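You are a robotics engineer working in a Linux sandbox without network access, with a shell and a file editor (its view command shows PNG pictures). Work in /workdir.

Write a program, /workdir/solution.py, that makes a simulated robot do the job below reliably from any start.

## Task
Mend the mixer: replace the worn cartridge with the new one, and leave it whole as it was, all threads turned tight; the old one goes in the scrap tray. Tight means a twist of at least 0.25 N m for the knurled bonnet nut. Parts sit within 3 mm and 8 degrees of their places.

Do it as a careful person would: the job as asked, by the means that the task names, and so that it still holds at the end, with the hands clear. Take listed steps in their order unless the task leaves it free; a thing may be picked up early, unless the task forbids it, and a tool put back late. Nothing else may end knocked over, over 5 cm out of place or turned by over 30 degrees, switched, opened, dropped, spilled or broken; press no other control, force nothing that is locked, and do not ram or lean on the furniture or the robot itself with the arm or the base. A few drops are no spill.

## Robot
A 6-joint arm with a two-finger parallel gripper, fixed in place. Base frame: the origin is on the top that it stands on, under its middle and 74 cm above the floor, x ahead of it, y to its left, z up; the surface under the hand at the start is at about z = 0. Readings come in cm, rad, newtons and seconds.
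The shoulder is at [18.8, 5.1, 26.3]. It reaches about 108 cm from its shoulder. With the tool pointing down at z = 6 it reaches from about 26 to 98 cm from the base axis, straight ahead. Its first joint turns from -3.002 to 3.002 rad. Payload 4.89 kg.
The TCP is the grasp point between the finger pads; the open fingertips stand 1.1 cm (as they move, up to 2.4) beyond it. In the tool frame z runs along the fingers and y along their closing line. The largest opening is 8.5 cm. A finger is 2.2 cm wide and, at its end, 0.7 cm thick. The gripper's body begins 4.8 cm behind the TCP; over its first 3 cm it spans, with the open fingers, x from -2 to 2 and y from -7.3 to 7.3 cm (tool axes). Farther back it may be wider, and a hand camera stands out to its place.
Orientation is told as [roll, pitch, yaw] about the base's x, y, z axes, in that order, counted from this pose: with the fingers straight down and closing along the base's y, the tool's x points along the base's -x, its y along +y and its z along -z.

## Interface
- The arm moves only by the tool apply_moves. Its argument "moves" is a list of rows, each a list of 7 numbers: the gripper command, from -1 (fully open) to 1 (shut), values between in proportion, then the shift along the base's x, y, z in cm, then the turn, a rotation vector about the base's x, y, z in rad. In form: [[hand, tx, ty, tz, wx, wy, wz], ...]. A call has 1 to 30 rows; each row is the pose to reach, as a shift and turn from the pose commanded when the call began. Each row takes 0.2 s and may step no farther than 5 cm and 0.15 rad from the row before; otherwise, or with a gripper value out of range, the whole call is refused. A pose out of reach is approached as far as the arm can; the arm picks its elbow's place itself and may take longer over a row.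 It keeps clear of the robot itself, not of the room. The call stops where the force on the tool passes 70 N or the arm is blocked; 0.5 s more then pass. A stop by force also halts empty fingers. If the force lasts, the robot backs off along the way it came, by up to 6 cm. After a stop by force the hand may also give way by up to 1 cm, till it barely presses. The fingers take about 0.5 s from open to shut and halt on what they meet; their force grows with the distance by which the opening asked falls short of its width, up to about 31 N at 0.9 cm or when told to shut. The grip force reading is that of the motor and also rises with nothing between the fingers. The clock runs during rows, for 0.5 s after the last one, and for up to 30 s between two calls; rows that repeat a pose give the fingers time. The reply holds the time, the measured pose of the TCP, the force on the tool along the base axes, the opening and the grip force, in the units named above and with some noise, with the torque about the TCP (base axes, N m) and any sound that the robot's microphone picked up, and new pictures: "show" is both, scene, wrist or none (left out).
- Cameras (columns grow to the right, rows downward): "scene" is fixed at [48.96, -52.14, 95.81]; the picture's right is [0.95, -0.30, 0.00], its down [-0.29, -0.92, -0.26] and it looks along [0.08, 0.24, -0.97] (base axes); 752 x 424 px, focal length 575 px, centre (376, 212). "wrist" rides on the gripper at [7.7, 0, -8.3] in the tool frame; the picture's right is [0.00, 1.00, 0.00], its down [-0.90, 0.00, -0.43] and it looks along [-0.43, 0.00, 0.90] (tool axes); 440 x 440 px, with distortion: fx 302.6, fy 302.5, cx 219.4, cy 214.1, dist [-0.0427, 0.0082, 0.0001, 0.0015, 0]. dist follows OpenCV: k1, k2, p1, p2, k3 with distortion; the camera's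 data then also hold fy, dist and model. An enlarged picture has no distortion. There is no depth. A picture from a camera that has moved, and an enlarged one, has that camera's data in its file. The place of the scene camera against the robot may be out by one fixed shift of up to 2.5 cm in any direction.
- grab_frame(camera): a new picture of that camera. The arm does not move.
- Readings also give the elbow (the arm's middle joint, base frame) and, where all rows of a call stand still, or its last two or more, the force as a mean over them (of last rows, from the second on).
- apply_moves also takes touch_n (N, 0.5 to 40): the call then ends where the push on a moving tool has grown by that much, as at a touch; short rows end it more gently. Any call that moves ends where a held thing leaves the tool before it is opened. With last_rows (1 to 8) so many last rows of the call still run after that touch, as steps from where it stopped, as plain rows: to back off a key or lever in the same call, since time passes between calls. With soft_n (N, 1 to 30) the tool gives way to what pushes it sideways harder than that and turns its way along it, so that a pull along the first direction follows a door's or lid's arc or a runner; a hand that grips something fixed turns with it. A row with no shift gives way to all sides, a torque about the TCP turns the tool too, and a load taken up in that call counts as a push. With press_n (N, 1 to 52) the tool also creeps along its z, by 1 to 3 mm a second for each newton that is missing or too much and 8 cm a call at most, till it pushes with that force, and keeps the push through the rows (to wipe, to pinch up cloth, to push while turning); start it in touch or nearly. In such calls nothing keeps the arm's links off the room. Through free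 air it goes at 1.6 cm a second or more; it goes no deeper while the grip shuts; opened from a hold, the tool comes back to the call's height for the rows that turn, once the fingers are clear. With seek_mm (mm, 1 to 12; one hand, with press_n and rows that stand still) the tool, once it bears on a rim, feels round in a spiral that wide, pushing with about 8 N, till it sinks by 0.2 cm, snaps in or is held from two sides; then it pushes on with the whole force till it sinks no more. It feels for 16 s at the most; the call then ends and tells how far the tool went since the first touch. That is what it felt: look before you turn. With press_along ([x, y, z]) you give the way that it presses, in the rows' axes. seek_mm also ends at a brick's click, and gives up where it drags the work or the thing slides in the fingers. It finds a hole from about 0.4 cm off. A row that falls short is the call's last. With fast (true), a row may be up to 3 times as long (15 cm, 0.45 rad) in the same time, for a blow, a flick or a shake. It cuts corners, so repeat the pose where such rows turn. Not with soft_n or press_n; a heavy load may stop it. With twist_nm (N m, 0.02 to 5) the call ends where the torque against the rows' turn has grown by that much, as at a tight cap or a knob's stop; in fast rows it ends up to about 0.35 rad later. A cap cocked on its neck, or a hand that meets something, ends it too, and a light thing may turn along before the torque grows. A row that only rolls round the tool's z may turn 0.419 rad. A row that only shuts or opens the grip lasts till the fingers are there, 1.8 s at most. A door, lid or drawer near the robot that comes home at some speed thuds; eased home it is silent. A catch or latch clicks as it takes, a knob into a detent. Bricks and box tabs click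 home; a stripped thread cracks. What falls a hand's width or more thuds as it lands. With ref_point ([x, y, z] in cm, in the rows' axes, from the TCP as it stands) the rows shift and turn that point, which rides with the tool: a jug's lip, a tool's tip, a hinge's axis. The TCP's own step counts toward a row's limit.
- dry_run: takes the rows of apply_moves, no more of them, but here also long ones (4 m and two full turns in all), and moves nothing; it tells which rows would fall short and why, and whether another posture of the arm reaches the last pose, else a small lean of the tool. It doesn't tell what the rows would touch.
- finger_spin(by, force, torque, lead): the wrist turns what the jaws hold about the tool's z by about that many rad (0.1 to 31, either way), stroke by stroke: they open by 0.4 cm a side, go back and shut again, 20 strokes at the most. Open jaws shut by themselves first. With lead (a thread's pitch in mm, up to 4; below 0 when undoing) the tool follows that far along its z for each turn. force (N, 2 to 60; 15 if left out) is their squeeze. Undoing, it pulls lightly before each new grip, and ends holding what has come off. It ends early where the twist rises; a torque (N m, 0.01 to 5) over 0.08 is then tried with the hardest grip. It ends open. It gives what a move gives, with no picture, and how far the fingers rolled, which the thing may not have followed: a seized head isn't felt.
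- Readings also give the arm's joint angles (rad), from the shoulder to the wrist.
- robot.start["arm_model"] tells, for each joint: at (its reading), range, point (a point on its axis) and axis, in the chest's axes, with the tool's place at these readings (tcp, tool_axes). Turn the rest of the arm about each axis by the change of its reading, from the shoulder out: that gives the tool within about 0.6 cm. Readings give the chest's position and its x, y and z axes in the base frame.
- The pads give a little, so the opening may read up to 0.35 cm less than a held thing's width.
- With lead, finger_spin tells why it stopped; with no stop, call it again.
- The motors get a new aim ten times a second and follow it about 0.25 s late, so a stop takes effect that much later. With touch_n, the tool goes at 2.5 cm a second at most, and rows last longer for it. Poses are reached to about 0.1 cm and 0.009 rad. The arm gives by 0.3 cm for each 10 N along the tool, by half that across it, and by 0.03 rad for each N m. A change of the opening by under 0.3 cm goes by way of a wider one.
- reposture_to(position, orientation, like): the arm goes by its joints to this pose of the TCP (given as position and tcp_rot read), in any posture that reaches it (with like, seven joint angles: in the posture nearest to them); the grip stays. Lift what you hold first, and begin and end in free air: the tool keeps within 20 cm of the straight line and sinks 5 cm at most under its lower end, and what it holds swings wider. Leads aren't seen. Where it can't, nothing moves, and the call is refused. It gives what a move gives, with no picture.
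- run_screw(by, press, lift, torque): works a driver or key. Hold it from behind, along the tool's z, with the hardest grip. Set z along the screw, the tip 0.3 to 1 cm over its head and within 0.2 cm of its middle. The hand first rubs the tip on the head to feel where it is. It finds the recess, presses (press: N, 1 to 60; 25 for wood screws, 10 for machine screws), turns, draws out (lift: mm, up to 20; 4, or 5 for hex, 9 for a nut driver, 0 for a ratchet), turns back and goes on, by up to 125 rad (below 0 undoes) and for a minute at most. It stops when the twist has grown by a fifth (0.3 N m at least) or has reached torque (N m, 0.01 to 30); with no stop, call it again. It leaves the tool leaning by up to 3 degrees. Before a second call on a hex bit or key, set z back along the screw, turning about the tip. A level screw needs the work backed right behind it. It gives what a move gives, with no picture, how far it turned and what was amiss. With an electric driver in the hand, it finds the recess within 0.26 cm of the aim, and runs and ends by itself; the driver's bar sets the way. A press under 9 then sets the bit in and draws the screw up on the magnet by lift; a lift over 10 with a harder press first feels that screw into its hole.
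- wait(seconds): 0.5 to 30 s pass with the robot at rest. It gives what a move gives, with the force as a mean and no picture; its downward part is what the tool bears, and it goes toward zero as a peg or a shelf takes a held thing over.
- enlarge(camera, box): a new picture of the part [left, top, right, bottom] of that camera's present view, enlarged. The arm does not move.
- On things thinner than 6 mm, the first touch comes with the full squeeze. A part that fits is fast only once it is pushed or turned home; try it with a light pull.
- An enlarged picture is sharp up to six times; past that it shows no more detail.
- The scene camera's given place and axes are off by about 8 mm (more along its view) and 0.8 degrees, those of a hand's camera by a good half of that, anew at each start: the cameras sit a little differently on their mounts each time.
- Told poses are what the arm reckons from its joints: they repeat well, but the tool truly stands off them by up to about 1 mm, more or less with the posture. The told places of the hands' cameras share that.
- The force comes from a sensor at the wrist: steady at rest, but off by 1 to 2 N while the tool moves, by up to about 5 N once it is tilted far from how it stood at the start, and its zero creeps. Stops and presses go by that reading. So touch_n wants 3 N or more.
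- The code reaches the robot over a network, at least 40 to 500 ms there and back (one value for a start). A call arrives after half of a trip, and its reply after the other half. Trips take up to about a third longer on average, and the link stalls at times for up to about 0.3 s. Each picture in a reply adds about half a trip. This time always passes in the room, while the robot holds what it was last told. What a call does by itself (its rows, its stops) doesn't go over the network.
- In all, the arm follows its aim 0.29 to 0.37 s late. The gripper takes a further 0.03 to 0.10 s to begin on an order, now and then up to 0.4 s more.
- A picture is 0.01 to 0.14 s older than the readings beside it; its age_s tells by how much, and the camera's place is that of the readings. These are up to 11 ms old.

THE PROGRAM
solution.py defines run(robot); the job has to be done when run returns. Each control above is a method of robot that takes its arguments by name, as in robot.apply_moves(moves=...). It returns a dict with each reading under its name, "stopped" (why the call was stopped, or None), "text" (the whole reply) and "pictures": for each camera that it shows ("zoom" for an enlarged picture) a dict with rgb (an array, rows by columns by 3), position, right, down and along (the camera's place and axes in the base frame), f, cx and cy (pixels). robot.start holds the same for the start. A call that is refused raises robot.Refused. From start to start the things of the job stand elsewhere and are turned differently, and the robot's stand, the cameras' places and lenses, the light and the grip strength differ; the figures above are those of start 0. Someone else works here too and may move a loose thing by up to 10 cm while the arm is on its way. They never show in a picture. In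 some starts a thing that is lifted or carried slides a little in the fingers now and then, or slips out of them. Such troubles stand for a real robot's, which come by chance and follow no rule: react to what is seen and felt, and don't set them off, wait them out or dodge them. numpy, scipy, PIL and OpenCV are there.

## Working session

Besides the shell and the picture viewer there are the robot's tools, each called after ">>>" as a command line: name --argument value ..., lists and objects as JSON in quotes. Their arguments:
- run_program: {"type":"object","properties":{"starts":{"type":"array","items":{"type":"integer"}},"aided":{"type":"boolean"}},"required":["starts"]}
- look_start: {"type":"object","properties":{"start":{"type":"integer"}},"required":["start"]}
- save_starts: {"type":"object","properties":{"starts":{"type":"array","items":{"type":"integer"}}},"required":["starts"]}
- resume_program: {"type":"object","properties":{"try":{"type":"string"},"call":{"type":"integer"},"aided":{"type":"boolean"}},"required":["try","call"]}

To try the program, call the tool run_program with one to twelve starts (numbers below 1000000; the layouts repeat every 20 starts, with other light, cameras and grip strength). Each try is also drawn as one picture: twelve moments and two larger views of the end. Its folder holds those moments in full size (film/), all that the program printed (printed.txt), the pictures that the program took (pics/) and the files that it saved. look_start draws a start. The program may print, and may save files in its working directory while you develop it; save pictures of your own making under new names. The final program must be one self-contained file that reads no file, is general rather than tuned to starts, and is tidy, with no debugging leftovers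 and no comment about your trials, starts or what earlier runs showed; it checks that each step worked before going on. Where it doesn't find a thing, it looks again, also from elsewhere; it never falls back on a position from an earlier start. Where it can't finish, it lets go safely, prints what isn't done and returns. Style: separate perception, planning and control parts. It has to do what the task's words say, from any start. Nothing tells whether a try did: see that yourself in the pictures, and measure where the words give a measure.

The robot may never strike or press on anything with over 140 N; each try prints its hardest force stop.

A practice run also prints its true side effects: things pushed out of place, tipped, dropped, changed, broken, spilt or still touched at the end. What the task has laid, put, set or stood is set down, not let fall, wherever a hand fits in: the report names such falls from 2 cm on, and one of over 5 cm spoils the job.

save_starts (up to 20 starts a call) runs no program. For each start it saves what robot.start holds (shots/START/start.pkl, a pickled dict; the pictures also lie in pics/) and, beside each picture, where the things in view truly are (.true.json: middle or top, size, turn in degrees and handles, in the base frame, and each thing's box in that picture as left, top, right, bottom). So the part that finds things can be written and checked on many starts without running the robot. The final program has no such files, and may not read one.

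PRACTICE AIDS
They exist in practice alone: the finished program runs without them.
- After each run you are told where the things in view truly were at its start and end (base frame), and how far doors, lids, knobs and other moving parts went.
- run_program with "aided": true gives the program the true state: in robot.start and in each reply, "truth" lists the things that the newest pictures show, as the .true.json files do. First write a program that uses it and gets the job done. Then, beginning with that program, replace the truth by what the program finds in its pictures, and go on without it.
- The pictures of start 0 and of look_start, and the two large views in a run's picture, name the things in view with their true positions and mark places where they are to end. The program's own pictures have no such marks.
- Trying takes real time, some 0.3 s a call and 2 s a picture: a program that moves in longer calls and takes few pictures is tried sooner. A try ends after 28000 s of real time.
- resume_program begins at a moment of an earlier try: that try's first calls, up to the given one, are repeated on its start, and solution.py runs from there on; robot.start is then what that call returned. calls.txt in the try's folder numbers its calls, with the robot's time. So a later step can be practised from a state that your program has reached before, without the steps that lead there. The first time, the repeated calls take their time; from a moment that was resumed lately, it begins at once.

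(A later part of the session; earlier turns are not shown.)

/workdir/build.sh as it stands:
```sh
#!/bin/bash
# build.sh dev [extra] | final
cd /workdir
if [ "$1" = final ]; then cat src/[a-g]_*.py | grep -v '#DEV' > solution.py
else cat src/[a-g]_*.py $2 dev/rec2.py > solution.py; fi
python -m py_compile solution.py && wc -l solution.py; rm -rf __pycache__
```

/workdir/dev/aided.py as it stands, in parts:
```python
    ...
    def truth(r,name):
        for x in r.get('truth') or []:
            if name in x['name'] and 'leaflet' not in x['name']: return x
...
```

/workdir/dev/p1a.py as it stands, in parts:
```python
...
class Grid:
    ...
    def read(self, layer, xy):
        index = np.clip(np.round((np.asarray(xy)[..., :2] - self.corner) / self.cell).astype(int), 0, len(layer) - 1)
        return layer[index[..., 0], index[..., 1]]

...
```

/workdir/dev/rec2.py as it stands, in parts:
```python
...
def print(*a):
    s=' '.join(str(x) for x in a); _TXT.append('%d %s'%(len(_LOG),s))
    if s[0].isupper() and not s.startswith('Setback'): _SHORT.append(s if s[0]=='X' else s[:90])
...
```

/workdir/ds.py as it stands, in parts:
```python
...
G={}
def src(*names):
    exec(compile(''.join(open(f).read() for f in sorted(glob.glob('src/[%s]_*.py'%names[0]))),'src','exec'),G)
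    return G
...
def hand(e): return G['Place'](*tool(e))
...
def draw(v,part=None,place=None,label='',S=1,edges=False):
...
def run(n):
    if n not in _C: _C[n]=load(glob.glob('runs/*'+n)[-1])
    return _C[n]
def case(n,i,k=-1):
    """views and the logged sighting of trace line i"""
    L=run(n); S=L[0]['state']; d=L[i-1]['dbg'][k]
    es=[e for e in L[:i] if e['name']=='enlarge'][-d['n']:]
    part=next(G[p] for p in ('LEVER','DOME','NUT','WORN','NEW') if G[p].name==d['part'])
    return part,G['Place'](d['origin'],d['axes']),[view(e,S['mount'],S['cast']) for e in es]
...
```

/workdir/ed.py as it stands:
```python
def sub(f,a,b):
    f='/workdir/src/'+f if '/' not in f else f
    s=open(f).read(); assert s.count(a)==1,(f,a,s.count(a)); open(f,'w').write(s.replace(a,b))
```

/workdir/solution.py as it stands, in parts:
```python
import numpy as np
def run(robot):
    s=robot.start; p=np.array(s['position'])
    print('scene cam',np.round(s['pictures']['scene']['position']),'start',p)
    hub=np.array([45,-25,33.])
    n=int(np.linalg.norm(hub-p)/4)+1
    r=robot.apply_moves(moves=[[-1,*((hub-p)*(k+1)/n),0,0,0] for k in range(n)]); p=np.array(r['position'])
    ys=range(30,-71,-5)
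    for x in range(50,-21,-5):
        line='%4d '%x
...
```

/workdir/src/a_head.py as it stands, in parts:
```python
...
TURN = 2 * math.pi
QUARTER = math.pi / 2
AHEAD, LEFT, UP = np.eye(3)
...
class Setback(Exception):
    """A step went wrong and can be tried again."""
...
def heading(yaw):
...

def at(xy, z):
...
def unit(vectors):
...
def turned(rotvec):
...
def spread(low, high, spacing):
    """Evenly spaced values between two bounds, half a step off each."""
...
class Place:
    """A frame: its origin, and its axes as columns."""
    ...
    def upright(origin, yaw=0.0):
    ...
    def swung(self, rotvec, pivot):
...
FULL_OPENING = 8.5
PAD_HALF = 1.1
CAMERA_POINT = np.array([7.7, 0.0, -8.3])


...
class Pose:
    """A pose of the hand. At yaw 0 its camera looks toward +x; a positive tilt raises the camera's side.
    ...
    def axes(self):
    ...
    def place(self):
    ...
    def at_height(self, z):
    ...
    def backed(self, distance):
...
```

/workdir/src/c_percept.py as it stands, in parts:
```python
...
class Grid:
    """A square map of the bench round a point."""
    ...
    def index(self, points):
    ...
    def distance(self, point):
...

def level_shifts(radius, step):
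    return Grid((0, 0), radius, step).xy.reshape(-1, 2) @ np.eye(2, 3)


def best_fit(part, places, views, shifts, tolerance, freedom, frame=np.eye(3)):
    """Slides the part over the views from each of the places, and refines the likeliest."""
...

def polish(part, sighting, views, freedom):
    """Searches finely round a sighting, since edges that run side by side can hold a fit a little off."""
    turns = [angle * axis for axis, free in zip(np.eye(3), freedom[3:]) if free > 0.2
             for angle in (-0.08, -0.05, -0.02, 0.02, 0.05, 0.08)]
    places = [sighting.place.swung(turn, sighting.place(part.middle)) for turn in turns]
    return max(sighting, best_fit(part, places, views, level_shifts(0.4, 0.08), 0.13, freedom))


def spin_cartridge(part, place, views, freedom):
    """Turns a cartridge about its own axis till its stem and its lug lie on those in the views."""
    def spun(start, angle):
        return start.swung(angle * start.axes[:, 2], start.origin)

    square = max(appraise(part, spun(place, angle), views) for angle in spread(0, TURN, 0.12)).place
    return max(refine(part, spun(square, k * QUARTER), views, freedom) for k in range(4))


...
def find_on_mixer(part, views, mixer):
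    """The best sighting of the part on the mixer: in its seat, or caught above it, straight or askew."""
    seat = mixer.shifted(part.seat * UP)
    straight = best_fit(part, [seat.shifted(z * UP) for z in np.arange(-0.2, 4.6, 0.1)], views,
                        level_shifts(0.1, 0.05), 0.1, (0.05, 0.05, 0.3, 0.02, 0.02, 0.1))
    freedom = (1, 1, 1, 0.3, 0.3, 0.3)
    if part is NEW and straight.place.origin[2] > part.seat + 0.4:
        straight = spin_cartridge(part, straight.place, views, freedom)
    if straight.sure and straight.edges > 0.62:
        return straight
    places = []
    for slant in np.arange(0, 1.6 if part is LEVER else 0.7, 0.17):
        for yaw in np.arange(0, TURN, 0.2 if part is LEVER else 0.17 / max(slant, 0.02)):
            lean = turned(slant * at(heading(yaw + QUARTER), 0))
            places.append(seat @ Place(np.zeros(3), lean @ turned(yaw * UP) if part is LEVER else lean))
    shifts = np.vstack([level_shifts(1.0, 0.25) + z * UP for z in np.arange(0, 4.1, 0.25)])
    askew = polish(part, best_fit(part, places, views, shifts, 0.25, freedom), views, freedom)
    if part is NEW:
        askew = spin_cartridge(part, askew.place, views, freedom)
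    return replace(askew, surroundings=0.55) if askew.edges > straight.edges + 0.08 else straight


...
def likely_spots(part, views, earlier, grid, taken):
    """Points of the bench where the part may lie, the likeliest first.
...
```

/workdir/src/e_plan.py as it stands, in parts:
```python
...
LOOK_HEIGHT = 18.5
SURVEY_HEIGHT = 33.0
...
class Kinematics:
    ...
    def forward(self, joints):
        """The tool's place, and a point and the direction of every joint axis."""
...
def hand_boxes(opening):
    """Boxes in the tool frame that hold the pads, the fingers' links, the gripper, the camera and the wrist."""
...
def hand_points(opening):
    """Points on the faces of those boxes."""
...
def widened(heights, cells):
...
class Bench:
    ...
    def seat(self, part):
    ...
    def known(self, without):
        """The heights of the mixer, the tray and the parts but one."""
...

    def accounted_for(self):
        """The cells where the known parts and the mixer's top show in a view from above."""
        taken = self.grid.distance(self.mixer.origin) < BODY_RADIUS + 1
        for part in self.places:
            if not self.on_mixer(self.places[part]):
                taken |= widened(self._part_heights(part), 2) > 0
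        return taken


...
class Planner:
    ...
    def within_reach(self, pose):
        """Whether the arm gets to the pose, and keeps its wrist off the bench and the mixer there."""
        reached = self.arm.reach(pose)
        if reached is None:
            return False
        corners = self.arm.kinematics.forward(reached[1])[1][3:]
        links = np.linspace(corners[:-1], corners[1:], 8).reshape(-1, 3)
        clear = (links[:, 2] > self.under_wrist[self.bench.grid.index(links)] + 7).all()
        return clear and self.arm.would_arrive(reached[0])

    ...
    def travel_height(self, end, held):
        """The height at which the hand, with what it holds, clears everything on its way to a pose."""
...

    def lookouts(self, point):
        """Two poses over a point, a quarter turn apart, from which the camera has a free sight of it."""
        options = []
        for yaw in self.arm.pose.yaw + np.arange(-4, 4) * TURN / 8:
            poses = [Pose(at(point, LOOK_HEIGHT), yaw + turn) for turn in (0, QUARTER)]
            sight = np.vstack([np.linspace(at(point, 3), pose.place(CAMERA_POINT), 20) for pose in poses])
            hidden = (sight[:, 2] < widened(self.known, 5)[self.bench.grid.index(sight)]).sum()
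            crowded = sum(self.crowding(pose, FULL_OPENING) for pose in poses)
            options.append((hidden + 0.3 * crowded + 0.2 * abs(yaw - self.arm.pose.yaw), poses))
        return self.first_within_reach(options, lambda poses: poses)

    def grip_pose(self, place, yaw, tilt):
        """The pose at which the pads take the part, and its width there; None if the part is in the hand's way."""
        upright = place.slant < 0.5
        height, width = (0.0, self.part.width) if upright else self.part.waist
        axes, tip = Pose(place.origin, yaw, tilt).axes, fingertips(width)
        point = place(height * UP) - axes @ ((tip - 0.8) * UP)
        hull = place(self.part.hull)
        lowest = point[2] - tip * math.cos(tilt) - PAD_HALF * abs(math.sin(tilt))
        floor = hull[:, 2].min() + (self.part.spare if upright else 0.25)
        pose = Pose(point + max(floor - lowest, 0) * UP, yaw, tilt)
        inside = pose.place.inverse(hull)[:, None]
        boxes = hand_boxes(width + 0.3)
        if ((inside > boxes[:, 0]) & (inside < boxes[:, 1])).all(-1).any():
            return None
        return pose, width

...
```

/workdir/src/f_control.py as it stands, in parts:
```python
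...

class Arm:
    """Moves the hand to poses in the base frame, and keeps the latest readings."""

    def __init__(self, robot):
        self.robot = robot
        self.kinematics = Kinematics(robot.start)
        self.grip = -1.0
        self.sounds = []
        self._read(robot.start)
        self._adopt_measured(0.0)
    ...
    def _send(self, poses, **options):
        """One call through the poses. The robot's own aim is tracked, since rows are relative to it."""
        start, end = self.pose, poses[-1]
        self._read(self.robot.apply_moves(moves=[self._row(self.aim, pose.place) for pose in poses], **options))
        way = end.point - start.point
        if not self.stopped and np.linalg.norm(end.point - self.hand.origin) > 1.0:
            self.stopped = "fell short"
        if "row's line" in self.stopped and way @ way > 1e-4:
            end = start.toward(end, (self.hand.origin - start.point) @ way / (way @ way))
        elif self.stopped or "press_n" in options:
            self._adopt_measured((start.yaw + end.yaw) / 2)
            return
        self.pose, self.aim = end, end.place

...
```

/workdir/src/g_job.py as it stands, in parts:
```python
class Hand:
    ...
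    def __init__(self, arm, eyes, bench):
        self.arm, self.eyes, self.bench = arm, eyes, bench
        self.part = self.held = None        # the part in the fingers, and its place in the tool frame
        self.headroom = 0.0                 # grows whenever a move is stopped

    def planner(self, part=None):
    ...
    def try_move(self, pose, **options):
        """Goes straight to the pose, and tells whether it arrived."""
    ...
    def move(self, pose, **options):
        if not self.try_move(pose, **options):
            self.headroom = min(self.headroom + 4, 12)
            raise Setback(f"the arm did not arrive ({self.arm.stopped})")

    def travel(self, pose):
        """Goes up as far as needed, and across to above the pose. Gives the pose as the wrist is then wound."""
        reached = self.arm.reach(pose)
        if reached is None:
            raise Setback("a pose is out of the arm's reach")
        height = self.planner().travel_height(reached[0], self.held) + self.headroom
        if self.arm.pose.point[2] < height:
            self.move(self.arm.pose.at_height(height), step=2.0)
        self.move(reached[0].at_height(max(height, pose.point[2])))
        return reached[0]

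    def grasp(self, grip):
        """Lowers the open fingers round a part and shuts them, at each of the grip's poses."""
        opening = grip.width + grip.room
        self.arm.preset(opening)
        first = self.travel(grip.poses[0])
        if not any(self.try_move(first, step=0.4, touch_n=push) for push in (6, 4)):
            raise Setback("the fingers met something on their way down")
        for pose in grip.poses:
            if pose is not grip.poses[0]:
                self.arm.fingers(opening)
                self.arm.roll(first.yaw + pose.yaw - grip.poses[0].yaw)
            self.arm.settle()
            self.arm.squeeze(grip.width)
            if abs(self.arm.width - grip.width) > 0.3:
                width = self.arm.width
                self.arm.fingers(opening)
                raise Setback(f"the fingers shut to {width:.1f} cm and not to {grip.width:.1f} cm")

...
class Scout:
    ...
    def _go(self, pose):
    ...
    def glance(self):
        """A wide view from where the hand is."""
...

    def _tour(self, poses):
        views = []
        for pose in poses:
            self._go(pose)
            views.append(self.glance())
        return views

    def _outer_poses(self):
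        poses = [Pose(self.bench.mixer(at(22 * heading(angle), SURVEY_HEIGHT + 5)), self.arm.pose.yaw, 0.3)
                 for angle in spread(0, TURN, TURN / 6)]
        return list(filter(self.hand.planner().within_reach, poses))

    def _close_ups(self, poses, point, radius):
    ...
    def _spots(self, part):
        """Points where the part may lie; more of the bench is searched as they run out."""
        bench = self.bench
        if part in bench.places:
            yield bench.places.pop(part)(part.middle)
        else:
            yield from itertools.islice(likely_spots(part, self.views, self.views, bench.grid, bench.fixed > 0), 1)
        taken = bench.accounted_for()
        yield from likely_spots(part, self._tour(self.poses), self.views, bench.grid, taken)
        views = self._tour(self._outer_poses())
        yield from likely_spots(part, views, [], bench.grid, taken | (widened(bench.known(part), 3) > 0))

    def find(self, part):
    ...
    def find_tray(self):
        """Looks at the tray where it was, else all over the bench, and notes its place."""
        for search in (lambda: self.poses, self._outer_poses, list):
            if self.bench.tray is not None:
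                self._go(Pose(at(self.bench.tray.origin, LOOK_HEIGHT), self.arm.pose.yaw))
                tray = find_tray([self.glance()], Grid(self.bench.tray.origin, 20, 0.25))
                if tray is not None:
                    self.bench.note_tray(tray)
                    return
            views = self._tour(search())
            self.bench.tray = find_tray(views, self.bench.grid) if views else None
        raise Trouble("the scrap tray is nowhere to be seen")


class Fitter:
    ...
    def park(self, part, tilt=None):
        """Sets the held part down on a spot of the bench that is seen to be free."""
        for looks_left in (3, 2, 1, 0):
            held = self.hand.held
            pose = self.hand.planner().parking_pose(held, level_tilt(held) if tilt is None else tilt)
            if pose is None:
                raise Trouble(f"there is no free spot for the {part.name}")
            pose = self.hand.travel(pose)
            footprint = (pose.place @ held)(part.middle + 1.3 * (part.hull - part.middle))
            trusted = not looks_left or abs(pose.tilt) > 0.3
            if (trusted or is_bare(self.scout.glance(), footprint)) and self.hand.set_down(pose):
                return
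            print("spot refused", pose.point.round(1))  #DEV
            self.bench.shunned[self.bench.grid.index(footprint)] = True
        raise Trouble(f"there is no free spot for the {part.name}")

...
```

```bash
cd /workdir && python - <<'E'
from ed import sub
# link check
sub('e_plan.py','''        corners = self.arm.kinematics.forward(reached[1])[1][3:]
''','''        corners = np.vstack([self.arm.kinematics.forward(reached[1])[1][3:-1], pose.backed(HAND_LENGTH).point])
''')
sub('a_head.py','''PAD_HALF = 1.1
''','''PAD_HALF = 1.1
HAND_LENGTH = 24.0      # from the TCP back to the wrist's bend
''')
# lookouts
sub('e_plan.py','''        """Two poses over a point, a quarter turn apart, from which the camera has a free sight of it."""
        options = []
        for yaw in self.arm.pose.yaw + np.arange(-4, 4) * TURN / 8:
            poses = [Pose(at(point, LOOK_HEIGHT), yaw + turn) for turn in (0, QUARTER)]
''','''        """Two poses over or beside a point, a quarter turn apart, from which the camera has a free sight of it."""
        options, inward = [], unit(self.bench.mixer.origin[:2] - point[:2])
        for aside, yaw in itertools.product((0, 5, 10), self.arm.pose.yaw + np.arange(-4, 4) * TURN / 8):
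            poses = [Pose(at(point[:2] + aside * inward, LOOK_HEIGHT), yaw + turn) for turn in (0, QUARTER)]
            if any((point[:2] - pose.point[:2]) @ heading(pose.yaw) < -5 for pose in poses):
                continue
''')
sub('e_plan.py','''options.append((hidden + 0.3 * crowded + 0.2 * abs(yaw - self.arm.pose.yaw), poses))''',
'''options.append((hidden + 0.3 * (crowded + aside) + 0.2 * abs(yaw - self.arm.pose.yaw), poses))''')
# off the bench
sub('e_plan.py','''    def accounted_for(self):
        """The cells where the known parts and the mixer's top show in a view from above."""
        taken = self.grid.distance(self.mixer.origin) < BODY_RADIUS + 1
''','''    def beyond(self):
        """How far each cell is from the stretch of bench that has been seen round the mixer."""
        labels = ndimage.label(ndimage.binary_opening(self.other == 0, iterations=2))[0]
        return ndimage.distance_transform_edt(labels != labels[self.grid.index(self.mixer.origin)]) * self.grid.cell

    def ruled_out(self):
        """The cells where no missing part is sought: off the bench, on the mixer's top and on the known parts."""
        taken = (self.grid.distance(self.mixer.origin) < BODY_RADIUS + 1) | (self.beyond() > 4)
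''')
sub('e_plan.py','''    def lookouts(self, point):''','''    def ventures(self, pose):
        """Whether some of the hand is over ground that has not been seen, where a wall may stand."""
        return self.bench.beyond()[self.bench.grid.index(pose.place(hand_points(FULL_OPENING)))].max() > 3

    def lookouts(self, point):''')
sub('e_plan.py','''        boxes = hand_boxes(width + 0.3)
        if ((inside > boxes[:, 0]) & (inside < boxes[:, 1])).all(-1).any():''','''        boxes = hand_boxes(width + 0.3)
        if ((inside > boxes[:, 0] - 0.15 * AHEAD) & (inside < boxes[:, 1] + 0.15 * AHEAD)).all(-1).any():''')
sub('g_job.py','''        self.headroom = 0.0                 # grows whenever a move is stopped
''','''        self.headroom = 0.0                 # grows whenever the hand meets something on its way
''')
sub('g_job.py','''            self.headroom = min(self.headroom + 4, 12)
''','''            if self.arm.stopped != FELL_SHORT:
                self.headroom = min(self.headroom + 3, 6)
''')
sub('f_control.py','''            self.stopped = "fell short"
''','''            self.stopped = FELL_SHORT
''')
sub('f_control.py','''class Arm:
''','''FELL_SHORT = "it fell short"


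class Arm:
''')
sub('g_job.py','''        height = self.planner().travel_height(reached[0], self.held) + self.headroom
        if self.arm.pose.point[2] < height:
            self.move(self.arm.pose.at_height(height), step=2.0)
        self.move(reached[0].at_height(max(height, pose.point[2])))
        return reached[0]
''','''        planner = self.planner()
        height = planner.travel_height(reached[0], self.held) + self.headroom
        end = reached[0].at_height(max(height, pose.point[2]))
        if self.arm.pose.point[2] < height:
            self.move(self.arm.pose.at_height(height), step=2.0)
        if planner.ventures(end):
            print("ventures", end.point.round(1))  #DEV
            self.move(end, step=1.5, touch_n=10)
        else:
            self.move(end)
        return reached[0]
''')
sub('g_job.py','''        if not any(self.try_move(first, step=0.4, touch_n=push) for push in (6, 4)):
            raise Setback("the fingers met something on their way down")
''','''        if not any(self.try_move(first, step=0.4, touch_n=push) or self.arm.hand.origin[2] < first.point[2] + 0.4
                   for push in (6, 4)):
            raise Setback("the fingers met something on their way down")
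''')
sub('g_job.py','''        views = []
        for pose in poses:
            self._go(pose)
            views.append(self.glance())
        return views

    def _outer_poses(self):
        poses = [Pose(self.bench.mixer(at(22 * heading(angle), SURVEY_HEIGHT + 5)), self.arm.pose.yaw, 0.3)
                 for angle in spread(0, TURN, TURN / 6)]
        return list(filter(self.hand.planner().within_reach, poses))
''','''        """New views from the poses of the first survey."""
        views = []
        for pose in self.poses:
            self._go(pose)
            views.append(self.glance())
        return views

    def _wide_tour(self):
        """Views from straight above, round the mixer as far as the bench and the arm allow."""
        hub, views = Pose(self.bench.mixer((SURVEY_HEIGHT + 5) * UP), self.poses[1].yaw, 0.3), []
        for angle in spread(0, TURN, TURN / 6):
            self._go(hub)
            planner = self.hand.planner()
            poses = (replace(hub, point=hub.point + at(out * heading(angle), 0)) for out in (22, 15, 8))
            self._go(next((pose for pose in poses if not planner.ventures(pose) and planner.within_reach(pose)), hub))
            views.append(self.glance())
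        self._go(hub)
        return views
''')
sub('g_job.py','''    def _tour(self, poses):''','''    def _tour(self):''')
sub('g_job.py','''            yield from itertools.islice(likely_spots(part, self.views, self.views, bench.grid, bench.fixed > 0), 1)
        taken = bench.accounted_for()
        yield from likely_spots(part, self._tour(self.poses), self.views, bench.grid, taken)
        views = self._tour(self._outer_poses())
        yield from likely_spots(part, views, [], bench.grid, taken | (widened(bench.known(part), 3) > 0))
''','''            yield from itertools.islice(likely_spots(part, self.views, self.views, bench.grid, bench.ruled_out()), 1)
        yield from likely_spots(part, self._tour(), self.views, bench.grid, bench.ruled_out())
        views = self._wide_tour()
        yield from likely_spots(part, views, [], bench.grid, bench.ruled_out() | (widened(bench.known(part), 3) > 0))
''')
sub('g_job.py','''        for search in (lambda: self.poses, self._outer_poses, list):''','''        for search in (self._tour, self._wide_tour, list):''')
sub('g_job.py','''            views = self._tour(search())
''','''            views = search()
''')
sub('g_job.py','''            trusted = not looks_left or abs(pose.tilt) > 0.3
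            if (trusted or is_bare''','''            blind = abs(pose.tilt) > 0.3 or self.arm.pose.point[2] < pose.point[2] + 6
            if (blind or not looks_left or is_bare''')
# askew search
sub('c_percept.py','''    places = []
    for slant in np.arange(0, 1.6 if part is LEVER else 0.7, 0.17):
        for yaw in np.arange(0, TURN, 0.2 if part is LEVER else 0.17 / max(slant, 0.02)):
            lean = turned(slant * at(heading(yaw + QUARTER), 0))
            places.append(seat @ Place(np.zeros(3), lean @ turned(yaw * UP) if part is LEVER else lean))
    shifts = np.vstack([level_shifts(1.0, 0.25) + z * UP for z in np.arange(0, 4.1, 0.25)])
''','''    places, ring = [], part in (DOME, NUT)
    for slant in np.arange(0, 0.7 if ring else 1.6, 0.17):
        for yaw in np.arange(0, TURN, 0.2 if part is LEVER else 0.17 / max(math.sin(slant), 0.02)):
            lean = slant * at(heading(yaw + QUARTER), 0)
            places.append(Place.upright(seat.origin, yaw).swung(lean, seat.origin) if part is LEVER
                          else seat.swung(lean, seat(part.middle)))
    window = level_shifts(1.0, 0.25) if ring or part is LEVER else level_shifts(2.1, 0.3)
    shifts = np.vstack([window + z * UP for z in np.arange(0, 4.1, 0.25)])
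''')
E
./build.sh dev dev/inj.py; time python tm.py '01[345]*' 2>&1 | tail -50
```

```text
1924 solution.py
45 293 dome was 0.64 e0.64 c0.98 True off 0.12 0 0 0s
43 304 dome was 0.60 e0.60 c0.98 True off 0.10 0 0 3s
53 94 dome was 0.50 e0.78 c0.99 True off 0.12 12 10 2s
53 185 dome was 0.59 e0.84 c0.99 True off 0.09 11 10 2s
54 511 dome was 0.65 e0.65 c0.96 True off 0.15 0 0 0s
54 534 lever was 0.14 e0.30 c0.91 False off 17.84 78 180 11s
55 362 dome was 0.48 e0.48 c0.09 False off 20.71 0 180 3s
55 543 dome was 0.65 e0.65 c0.97 True off 0.14 0 0 1s
50 122 worn cartridge was 0.37 e0.37 c0.73 False off 15.68 0 0 30s
59 153 worn cartridge was 0.52 e0.79 c0.97 True off 0.13 5 5 34s
50 215 worn cartridge was 0.41 e0.41 c0.74 False off 16.04 0 0 33s
59 431 lever was 0.14 e0.25 c0.97 False off 13.68 56 180 10s
51 38 lever was 0.15 e0.73 c0.96 True off 0.24 76 75 10s
41 46 lever was 0.33 e0.33 c0.96 False off 17.77 58 180 10s
51 120 lever was 0.18 e0.83 c0.98 True off 0.16 75 75 12s
50 47 lever was 0.30 e0.33 c0.92 False off 23.49 61 0 11s
63 133 nut was 0.50 e0.88 c0.66 True off 0.03 12 12 3s
50 435 dome was 0.66 e0.66 c0.98 True off 0.13 0 0 0s
51 43 lever was 0.23 e0.26 c0.95 False off 10.90 60 90 10s
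64 42 lever was 0.28 e0.28 c0.94 False off 21.91 60 90 10s
60 45 lever was 0.52 e0.47 c0.97 False off 0.30 76 74 10s
60 281 worn cartridge was 0.34 e0.63 c0.94 True off 0.07 69 68 28s
60 354 worn cartridge was 0.28 e0.72 c0.96 True off 0.08 67 68 31s
dome [0.67 0.96 0.7  0.99]
lever [0.68 0.9  0.81 0.94]
new c [0.73 0.68 0.8  0.7 ]
nut [0.68 0.78 0.78 0.83]
worn  [0.71 0.99 0.73 0.99]
real	2m48.351s
user	4m25.558s
sys	0m2.719s
```

```bash
cd /workdir && python - <<'E'
from ed import sub
sub('c_percept.py','''def level_shifts(radius, step):
    return Grid((0, 0), radius, step).xy.reshape(-1, 2) @ np.eye(2, 3)
''','''def shifts_within(radius, step, heights=(0.0,)):
    return np.array([at(xy, z) for z in heights for xy in Grid((0, 0), radius, step).xy.reshape(-1, 2)])
''')
sub('c_percept.py','''    return max(sighting, best_fit(part, places, views, level_shifts(0.4, 0.08), 0.13, freedom))
''','''    shifts = level_shifts(0.4, 0.08, np.linspace(-0.4, 0.4, 9) if freedom[2] > 0.2 else [0.0])
    return max(sighting, best_fit(part, places, views, shifts, 0.13, freedom))
''')
sub('c_percept.py','''    window = level_shifts(1.0, 0.25) if ring or part is LEVER else level_shifts(2.1, 0.3)
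    shifts = np.vstack([window + z * UP for z in np.arange(0, 4.1, 0.25)])
''','''    shifts = level_shifts(1.0 if ring or part is LEVER else 2.0, 0.25, np.arange(0, 4.1, 0.25))
''')
E
sed -i 's/level_shifts/shifts_within/g' src/*.py; ./build.sh dev dev/inj.py; time python tm.py '015*' 2>&1 | tail -50
```

```text
1924 solution.py
51 43 lever was 0.23 e0.30 c0.93 False off 10.74 58 90 11s
41 46 lever was 0.33 e0.33 c0.96 False off 17.77 58 180 11s
60 45 lever was 0.52 e0.47 c0.97 False off 0.27 75 74 10s
50 47 lever was 0.30 e0.32 c0.93 False off 23.45 61 0 10s
50 435 dome was 0.66 e0.66 c0.98 True off 0.13 0 0 0s
63 133 nut was 0.50 e0.88 c0.66 True off 0.03 12 12 3s
64 42 lever was 0.28 e0.30 c0.94 False off 21.83 59 90 10s
60 281 worn cartridge was 0.34 e0.62 c0.94 True off 0.07 69 68 31s
60 354 worn cartridge was 0.28 e0.71 c0.97 True off 0.09 67 68 33s
dome [0.67 0.97 0.73 0.99]
lever [0.68 0.9  0.82 0.94]
new c [0.73 0.68 0.79 0.7 ]
nut [0.73 0.8  0.79 0.95]
worn  [0.71 0.99 0.76 0.99]
real	1m25.137s
user	2m0.779s
sys	0m2.232s
```

```bash
cd /workdir && python - <<'E'
from ds import *
src('a-e'); G['print']=lambda *a:None
n='015_start60'; L=run(n); S=L[0]['state']; M=G['Place'].upright(S['M'],S['psi'])
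p,pl,vs=case(n,45); s=G['find_on_mixer'](p,vs,M)
j=[i+1 for i,e in enumerate(L) if any(d['kind']=='mixer' and d['part']=='lever' for d in e.get('dbg',[]))]; print(j)
_,pl2,vs2=case(n,j[1]); print(pl2.origin,pl2.axes.round(2)); print(s.place.origin,s.place.axes.round(2)); print(G['appraise'](p,pl2,vs).edges,G['appraise'](p,pl2,vs2).edges)
print(truth(L[44],'lever'))
ims=[draw(v,p,s.place) for v in vs]
cv2.imwrite('v/a.png',np.hstack([cv2.resize(i,(600,600)) for i in ims]))
E
```

```text
[45, 128]
[ 55.42379046 -31.60858748  13.18814734] [[ 0.02  0.96  0.27]
 [-0.27  0.26 -0.92]
 [-0.96 -0.06  0.27]]
[ 55.53717016 -31.61540258  13.28412223] [[ 0.04  0.98  0.21]
 [-0.25  0.21 -0.94]
 [-0.97 -0.02  0.25]]
0.7282321899736148 0.680306905370844
{'name': 'mixer lever', 'centre': [55.7, -33.7, 10.6], 'size': [3.8, 10.3, 2.5], 'yaw': 14.0, 'tilt': 74, 'foot_top_z': [5.1, 16.0]}
```

View /workdir/v/a.png

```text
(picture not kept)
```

```bash
cd /workdir && python - <<'E'
from ed import sub
s=open('src/c_percept.py').read()
a=s.index('def polish('); b=s.index('def spin_cartridge')
s=s[:a]+'''def polish(part, sighting, views, freedom):
    """Searches finely round a sighting, since edges that run side by side can hold a fit a little off."""
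    resting = freedom[2] < 0.5
    turns = (np.outer((-0.08, -0.05, -0.02, 0.02, 0.05, 0.08), UP) if resting
             else itertools.product(np.linspace(-0.08, 0.08, 5), repeat=3))
    places = [sighting.place.swung(turn, sighting.place(part.middle)) for turn in turns]
    shifts = shifts_within(0.4, 0.08, [0.0] if resting else np.linspace(-0.4, 0.4, 9))
    return max(sighting, best_fit(part, places, views, shifts, 0.13, freedom))


'''+s[b:]
open('src/c_percept.py','w').write(s)
E
./build.sh dev dev/inj.py; time python tm.py '01[45]*' 2>&1 | tail -50
```

```text
1925 solution.py
54 511 dome was 0.65 e0.65 c0.96 True off 0.15 0 0 0s
54 534 lever was 0.14 e0.35 c0.91 False off 17.78 81 180 12s
51 38 lever was 0.15 e0.84 c0.99 True off 0.11 75 75 13s
55 362 dome was 0.48 e0.48 c0.09 False off 20.71 0 180 5s
55 543 dome was 0.65 e0.65 c0.97 True off 0.14 0 0 1s
51 120 lever was 0.18 e0.83 c0.98 True off 0.16 75 75 17s
53 94 dome was 0.50 e0.81 c0.99 True off 0.14 12 10 7s
53 185 dome was 0.59 e0.86 c0.99 True off 0.09 11 10 8s
41 46 lever was 0.33 e0.35 c0.93 False off 17.88 60 180 20s
59 153 worn cartridge was 0.52 e0.79 c0.97 True off 0.13 5 5 57s
50 47 lever was 0.30 e0.35 c0.93 False off 23.40 62 0 19s
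50 435 dome was 0.66 e0.66 c0.98 True off 0.13 0 0 1s
59 431 lever was 0.14 e0.29 c0.96 False off 13.57 57 180 20s
51 43 lever was 0.23 e0.33 c0.94 False off 10.91 62 90 20s
60 45 lever was 0.52 e0.74 c0.92 True off 0.15 75 74 18s
64 42 lever was 0.28 e0.30 c0.96 False off 22.15 58 90 21s
60 281 worn cartridge was 0.34 e0.63 c0.95 True off 0.05 68 68 60s
60 354 worn cartridge was 0.28 e0.72 c0.96 True off 0.08 67 68 51s
63 133 nut was 0.50 e0.88 c0.66 True off 0.03 12 12 8s
dome [0.67 0.96 0.72 0.99]
lever [0.68 0.9  0.82 0.94]
new c [0.73 0.68 0.81 0.7 ]
nut [0.73 0.8  0.79 0.85]
worn  [0.71 0.99 0.73 0.99]
real	3m54.707s
user	5m26.901s
sys	0m3.684s
```

```bash
cd /workdir && ./build.sh final && grep -c DEV solution.py; grep -n 'dbg\|fitter = fitter' solution.py
```

```text
1842 solution.py
0
```

>>> run_program --starts '[101,110,111]'

```text
start 101: the program ran to its end; ended at 521 s after 306 calls; force stops 0; side effects: none; picture: runs/017_start101/film.png
truly, at the start (base frame, cm): new cartridge middle [23.0, -72.1, 3.3], turned 137.0 degrees; chrome dome middle [26.8, -51.0, 10.0], turned -35.0 degrees; mixer lever middle [24.9, -53.7, 12.8], turned -35.0 degrees; scrap tray top [31.8, -76.5, 0.4], turned -90.0 degrees; fill valve leaflet middle [54.7, -8.0, 13.3], turned -90.0 degrees; mixer leaflet middle [53.5, -60.5, 13.3], turned -104.0 degrees
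truly, at the end (base frame, cm): chrome dome middle [26.8, -51.0, 10.0], turned -35.0 degrees; mixer lever middle [24.9, -53.7, 12.7], turned -35.0 degrees; worn cartridge middle [31.7, -76.5, 3.7], turned -35.0 degrees; scrap tray top [31.8, -76.5, 0.4], turned -90.0 degrees; mixer leaflet middle [53.5, -60.5, 13.3], turned -104.0 degrees; scrap tray middle [31.8, -76.5, 1.3], turned -90.0 degrees
The mixer is mended.

start 110: the program ran to its end; ended at 573 s after 325 calls; force stops 0; side effects: none; picture: runs/017_start110/film.png
truly, at the start (base frame, cm): new cartridge middle [61.8, -34.1, 3.3], turned -119.0 degrees; chrome dome middle [55.0, -17.1, 10.0], turned 10.0 degrees; mixer lever middle [55.6, -20.3, 12.8], turned 10.0 degrees; scrap tray top [72.4, -27.2, 0.4], turned -113.0 degrees; scrap tray middle [72.4, -27.2, 1.3], turned -113.0 degrees
truly, at the end (base frame, cm): chrome dome middle [55.0, -17.1, 10.0], turned 10.0 degrees; mixer lever middle [55.5, -20.3, 12.8], turned 9.0 degrees; worn cartridge middle [72.5, -27.2, 3.7], turned 4.0 degrees; scrap tray top [72.4, -27.2, 0.4], turned -113.0 degrees; mixer leaflet middle [81.6, -5.5, 13.3], turned -34.0 degrees; scrap tray middle [72.4, -27.2, 1.3], turned -113.0 degrees
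Setback with the nut: it slipped out of the fingers.
The mixer is mended.

start 111: the program ran to its end; ended at 541 s after 323 calls; force stops 0; side effects: none; picture: runs/017_start111/film.png
truly, at the start (base frame, cm): new cartridge middle [62.4, -36.1, 3.3], turned -23.0 degrees; chrome dome middle [51.5, -27.7, 10.0], turned 10.0 degrees; mixer lever middle [52.0, -30.9, 12.8], turned 10.0 degrees; scrap tray top [73.0, -42.2, 0.4], turned -45.0 degrees
truly, at the end (base frame, cm): chrome dome middle [51.5, -27.7, 10.0], turned 10.0 degrees; mixer lever middle [52.1, -30.9, 12.8], turned 11.0 degrees; worn cartridge middle [73.0, -42.2, 3.7], turned 40.0 degrees; scrap tray top [73.0, -42.2, 0.4], turned -45.0 degrees; mixer leaflet middle [72.3, -17.8, 13.3], turned -45.0 degrees; scrap tray middle [73.0, -42.2, 1.3], turned -45.0 degrees
The mixer is mended.
```

```bash
cd /workdir && cp solution.py v/final_017.py && ./build.sh dev dev/inj.py
```

```text
1925 solution.py
```

>>> run_program --starts '[41,51,60,63,64,72,73,74,75,76,77,78]' --aided true

```text
start 41: the program ran to its end; ended at 895 s after 518 calls; force stops 0; side effects: none; picture: runs/018_start41/film.png
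truly, at the start (base frame, cm): new cartridge middle [23.0, -72.1, 3.3], turned 137.0 degrees; chrome dome middle [26.8, -51.0, 10.0], turned -35.0 degrees; mixer lever middle [24.9, -53.7, 12.8], turned -35.0 degrees; scrap tray top [31.8, -76.5, 0.4], turned -90.0 degrees; yellow lock ring middle [30.3, -9.5, 0.7], turned -90.0 degrees; black float middle [38.3, -8.5, 2.2], turned -90.0 degrees
truly, at the end (base frame, cm): chrome dome middle [26.8, -51.0, 10.0], turned -39.0 degrees; mixer lever middle [25.0, -53.7, 12.8], turned -34.0 degrees; worn cartridge middle [31.8, -76.5, 3.7], turned -35.0 degrees; scrap tray top [31.8, -76.5, 0.4], turned -90.0 degrees; mixer leaflet middle [53.5, -60.5, 13.3], turned -104.0 degrees; scrap tray middle [31.8, -76.5, 1.3], turned -90.0 degrees
The mixer is mended. cpu 74

start 51: the program ran to its end; ended at 744 s after 436 calls; force stops 0; side effects: none; picture: runs/018_start51/film.png
truly, at the start (base frame, cm): new cartridge middle [62.4, -36.1, 3.3], turned -23.0 degrees; chrome dome middle [51.5, -27.7, 10.0], turned 10.0 degrees; mixer lever middle [52.0, -30.9, 12.8], turned 10.0 degrees; scrap tray top [73.0, -42.2, 0.4], turned -45.0 degrees; mixer leaflet middle [72.3, -17.8, 13.3], turned -45.0 degrees
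truly, at the end (base frame, cm): chrome dome middle [51.5, -27.7, 10.0], turned 10.0 degrees; mixer lever middle [52.0, -30.9, 12.8], turned 10.0 degrees; worn cartridge middle [73.0, -42.2, 3.7], turned 38.0 degrees; scrap tray top [73.0, -42.2, 0.4], turned -45.0 degrees; mixer leaflet middle [72.3, -17.8, 13.3], turned -45.0 degrees; scrap tray middle [73.0, -42.2, 1.3], turned -45.0 degrees
The mixer is mended. cpu 70

start 60: the program ran to its end; ended at 990 s after 481 calls; force stops 0; side effects: none; picture: runs/018_start60/film.png
truly, at the start (base frame, cm): new cartridge middle [48.0, -21.9, 3.3], turned -80.0 degrees; chrome dome middle [55.0, -31.3, 10.0], turned 10.0 degrees; mixer lever middle [55.6, -34.5, 12.8], turned 10.0 degrees; scrap tray top [75.0, -40.5, 0.4], turned 24.0 degrees; fill valve leaflet middle [44.3, 18.8, 13.3], turned -45.0 degrees; mixer leaflet middle [77.5, -11.6, 13.3], turned -46.0 degrees; black float middle [33.1, 6.9, 2.2], turned -45.0 degrees
truly, at the end (base frame, cm): chrome dome middle [55.0, -31.3, 10.0], turned 10.0 degrees; mixer lever middle [55.6, -34.5, 12.8], turned 10.0 degrees; worn cartridge middle [73.1, -41.7, 2.2], turned 80.0 degrees; scrap tray top [75.0, -40.5, 0.4], turned 24.0 degrees; mixer leaflet middle [77.5, -11.6, 13.3], turned -46.0 degrees; scrap tray middle [75.0, -40.5, 1.3], turned 24.0 degrees
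The mixer is mended. cpu 116

start 63: the program ran to its end; ended at 780 s after 510 calls; force stops 0; side effects: none; picture: runs/018_start63/film.png
truly, at the start (base frame, cm): new cartridge middle [10.0, -31.3, 3.3], turned -26.0 degrees; chrome dome middle [26.8, -36.0, 10.0], turned -35.0 degrees; mixer lever middle [24.9, -38.7, 12.8], turned -35.0 degrees; scrap tray top [38.4, -39.4, 0.4], turned 81.0 degrees
truly, at the end (base frame, cm): chrome dome middle [26.8, -36.0, 10.0], turned -35.0 degrees; mixer lever middle [24.9, -38.6, 12.8], turned -35.0 degrees; worn cartridge middle [39.7, -37.2, 3.7], turned 8.0 degrees; scrap tray top [38.4, -39.4, 0.4], turned 81.0 degrees; scrap tray middle [38.4, -39.4, 1.3], turned 81.0 degrees; mixer leaflet middle [57.0, -50.6, 13.3], turned -89.0 degrees
The mixer is mended. cpu 95

start 64: the program ran to its end; ended at 890 s after 452 calls; force stops 0; side effects: mx scrap was pushed out of place; picture: runs/018_start64/film.png
truly, at the start (base frame, cm): new cartridge middle [54.8, -22.8, 3.3], turned -162.0 degrees; chrome dome middle [44.4, -27.7, 10.0], turned 10.0 degrees; mixer lever middle [45.0, -30.9, 12.8], turned 10.0 degrees; scrap tray top [59.8, -36.9, 0.4], turned 153.0 degrees
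truly, at the end (base frame, cm): chrome dome middle [44.4, -27.7, 10.0], turned 10.0 degrees; mixer lever middle [45.1, -30.9, 12.8], turned 12.0 degrees; worn cartridge middle [65.2, -33.0, 3.7], turned 130.0 degrees; scrap tray top [65.1, -32.9, 0.4], turned 117.0 degrees; mixer leaflet middle [67.6, -9.6, 13.3], turned -49.0 degrees; scrap tray middle [65.1, -32.9, 1.3], turned 117.0 degrees
The mixer is mended. cpu 100

start 72: the program ran to its end; ended at 1025 s after 560 calls; force stops 0; side effects: none; picture: runs/018_start72/film.png
truly, at the start (base frame, cm): new cartridge middle [59.5, -32.3, 3.3], turned -131.0 degrees; chrome dome middle [47.9, -24.2, 10.0], turned 10.0 degrees; mixer lever middle [48.5, -27.4, 12.8], turned 10.0 degrees; scrap tray top [69.5, -38.7, 0.4], turned -45.0 degrees; mixer leaflet middle [77.4, -16.5, 13.3], turned -45.0 degrees
truly, at the end (base frame, cm): chrome dome middle [47.9, -24.2, 10.0], turned 10.0 degrees; mixer lever middle [48.4, -27.4, 12.8], turned 8.0 degrees; worn cartridge middle [69.5, -38.7, 3.7], turned -1.0 degrees; scrap tray top [69.5, -38.7, 0.4], turned -45.0 degrees; mixer leaflet middle [77.4, -16.5, 13.3], turned -45.0 degrees; scrap tray middle [69.5, -38.7, 1.3], turned -45.0 degrees
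The mixer is mended. cpu 163

start 73: the program ran to its end; ended at 700 s after 422 calls; force stops 0; side effects: none; picture: runs/018_start73/film.png
truly, at the start (base frame, cm): new cartridge middle [55.7, -8.9, 3.3], turned -35.0 degrees; chrome dome middle [40.9, -10.0, 10.0], turned 10.0 degrees; mixer lever middle [41.4, -13.2, 12.8], turned 10.0 degrees; scrap tray top [62.4, -24.5, 0.4], turned -45.0 degrees; mixer leaflet middle [65.7, 5.9, 13.3], turned -45.0 degrees; fill valve leaflet middle [30.2, 40.1, 13.3], turned -45.0 degrees
truly, at the end (base frame, cm): chrome dome middle [40.9, -10.0, 10.0], turned 10.0 degrees; mixer lever middle [41.5, -13.2, 12.8], turned 12.0 degrees; worn cartridge middle [62.4, -24.6, 3.7], turned 10.0 degrees; scrap tray top [62.4, -24.5, 0.4], turned -45.0 degrees; mixer leaflet middle [65.7, 5.9, 13.3], turned -45.0 degrees; scrap tray middle [62.4, -24.5, 1.3], turned -45.0 degrees
The mixer is mended. cpu 66

start 74: the program ran to its end; ended at 840 s after 479 calls; force stops 0; side effects: none; picture: runs/018_start74/film.png
truly, at the start (base frame, cm): new cartridge middle [64.1, -31.5, 3.3], turned 55.0 degrees; chrome dome middle [47.9, -31.3, 10.0], turned 10.0 degrees; mixer lever middle [48.5, -34.5, 12.8], turned 10.0 degrees; scrap tray top [53.3, -43.1, 0.4], turned -5.0 degrees; scrap tray middle [53.3, -43.1, 1.3], turned -5.0 degrees
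truly, at the end (base frame, cm): chrome dome middle [47.9, -31.3, 10.0], turned 10.0 degrees; mixer lever middle [48.6, -34.4, 12.8], turned 11.0 degrees; worn cartridge middle [54.7, -44.0, 3.7], turned 51.0 degrees; scrap tray top [53.7, -43.2, 0.4], turned -4.0 degrees; scrap tray middle [53.7, -43.2, 1.3], turned -4.0 degrees; mixer leaflet middle [77.8, -19.4, 13.3], turned -49.0 degrees
The mixer is mended. cpu 150

start 75: the program ran to its end; ended at 939 s after 539 calls; force stops 0; side effects: none; picture: runs/018_start75/film.png
truly, at the start (base frame, cm): new cartridge middle [51.4, -30.2, 3.3], turned -30.0 degrees; chrome dome middle [40.9, -24.2, 10.0], turned 10.0 degrees; mixer lever middle [41.4, -27.4, 12.8], turned 10.0 degrees; scrap tray top [62.4, -38.7, 0.4], turned -45.0 degrees
truly, at the end (base frame, cm): chrome dome middle [40.9, -24.2, 10.0], turned 10.0 degrees; mixer lever middle [41.4, -27.4, 12.8], turned 10.0 degrees; worn cartridge middle [62.3, -38.6, 3.7], turned -2.0 degrees; scrap tray top [62.4, -38.7, 0.4], turned -45.0 degrees; mixer leaflet middle [68.2, -17.7, 13.3], turned -51.0 degrees; scrap tray middle [62.4, -38.7, 1.3], turned -45.0 degrees
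The mixer is mended. cpu 136

start 76: the program ran to its end; ended at 803 s after 436 calls; force stops 0; side effects: none; picture: runs/018_start76/film.png
truly, at the start (base frame, cm): new cartridge middle [61.8, -30.0, 3.3], turned -61.0 degrees; chrome dome middle [51.5, -20.7, 10.0], turned 10.0 degrees; mixer lever middle [52.0, -23.9, 12.8], turned 10.0 degrees; scrap tray top [73.0, -35.2, 0.4], turned -45.0 degrees; mixer leaflet middle [73.6, -4.9, 13.3], turned -57.0 degrees; scrap tray middle [73.0, -35.2, 1.3], turned -45.0 degrees
truly, at the end (base frame, cm): chrome dome middle [51.5, -20.7, 10.0], turned 10.0 degrees; mixer lever middle [52.0, -23.9, 12.8], turned 9.0 degrees; worn cartridge middle [73.0, -35.2, 3.7], turned -3.0 degrees; scrap tray top [73.0, -35.2, 0.4], turned -45.0 degrees; mixer leaflet middle [73.6, -4.9, 13.3], turned -57.0 degrees; scrap tray middle [73.0, -35.2, 1.3], turned -45.0 degrees
The mixer is mended. cpu 109

start 77: the program ran to its end; ended at 761 s after 440 calls; force stops 1, the hardest at 70 N; side effects: none; picture: runs/018_start77/film.png
truly, at the start (base frame, cm): new cartridge middle [51.6, -17.0, 3.3], turned -147.0 degrees; chrome dome middle [40.9, -24.2, 10.0], turned 10.0 degrees; mixer lever middle [41.4, -27.4, 12.8], turned 10.0 degrees; scrap tray top [59.9, -31.9, 0.4], turned 90.0 degrees; scrap tray middle [59.9, -31.9, 1.3], turned 90.0 degrees
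truly, at the end (base frame, cm): chrome dome middle [40.9, -24.2, 10.0], turned 10.0 degrees; mixer lever middle [41.5, -27.4, 12.8], turned 11.0 degrees; worn cartridge middle [60.0, -31.6, 3.7], turned 22.0 degrees; scrap tray top [59.9, -31.9, 0.4], turned 90.0 degrees; scrap tray middle [59.9, -31.9, 1.3], turned 90.0 degrees; mixer leaflet middle [65.9, -6.1, 13.3], turned -42.0 degrees
The mixer is mended. cpu 107

start 78: the program ran to its end; ended at 678 s after 371 calls; force stops 0; side effects: none; picture: runs/018_start78/film.png
truly, at the start (base frame, cm): new cartridge middle [69.4, -14.5, 3.3], turned -162.0 degrees; chrome dome middle [55.0, -17.1, 10.0], turned 10.0 degrees; mixer lever middle [55.6, -20.3, 12.8], turned 10.0 degrees; scrap tray top [76.6, -31.6, 0.4], turned -45.0 degrees
truly, at the end (base frame, cm): chrome dome middle [55.0, -17.1, 10.0], turned 11.0 degrees; mixer lever middle [55.5, -20.3, 12.8], turned 9.0 degrees; worn cartridge middle [76.5, -31.6, 3.7], turned 10.0 degrees; scrap tray top [76.6, -31.6, 0.4], turned -45.0 degrees; mixer leaflet middle [86.3, -6.5, 13.3], turned -43.0 degrees; scrap tray middle [76.6, -31.6, 1.3], turned -45.0 degrees
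The mixer is mended. cpu 37
```

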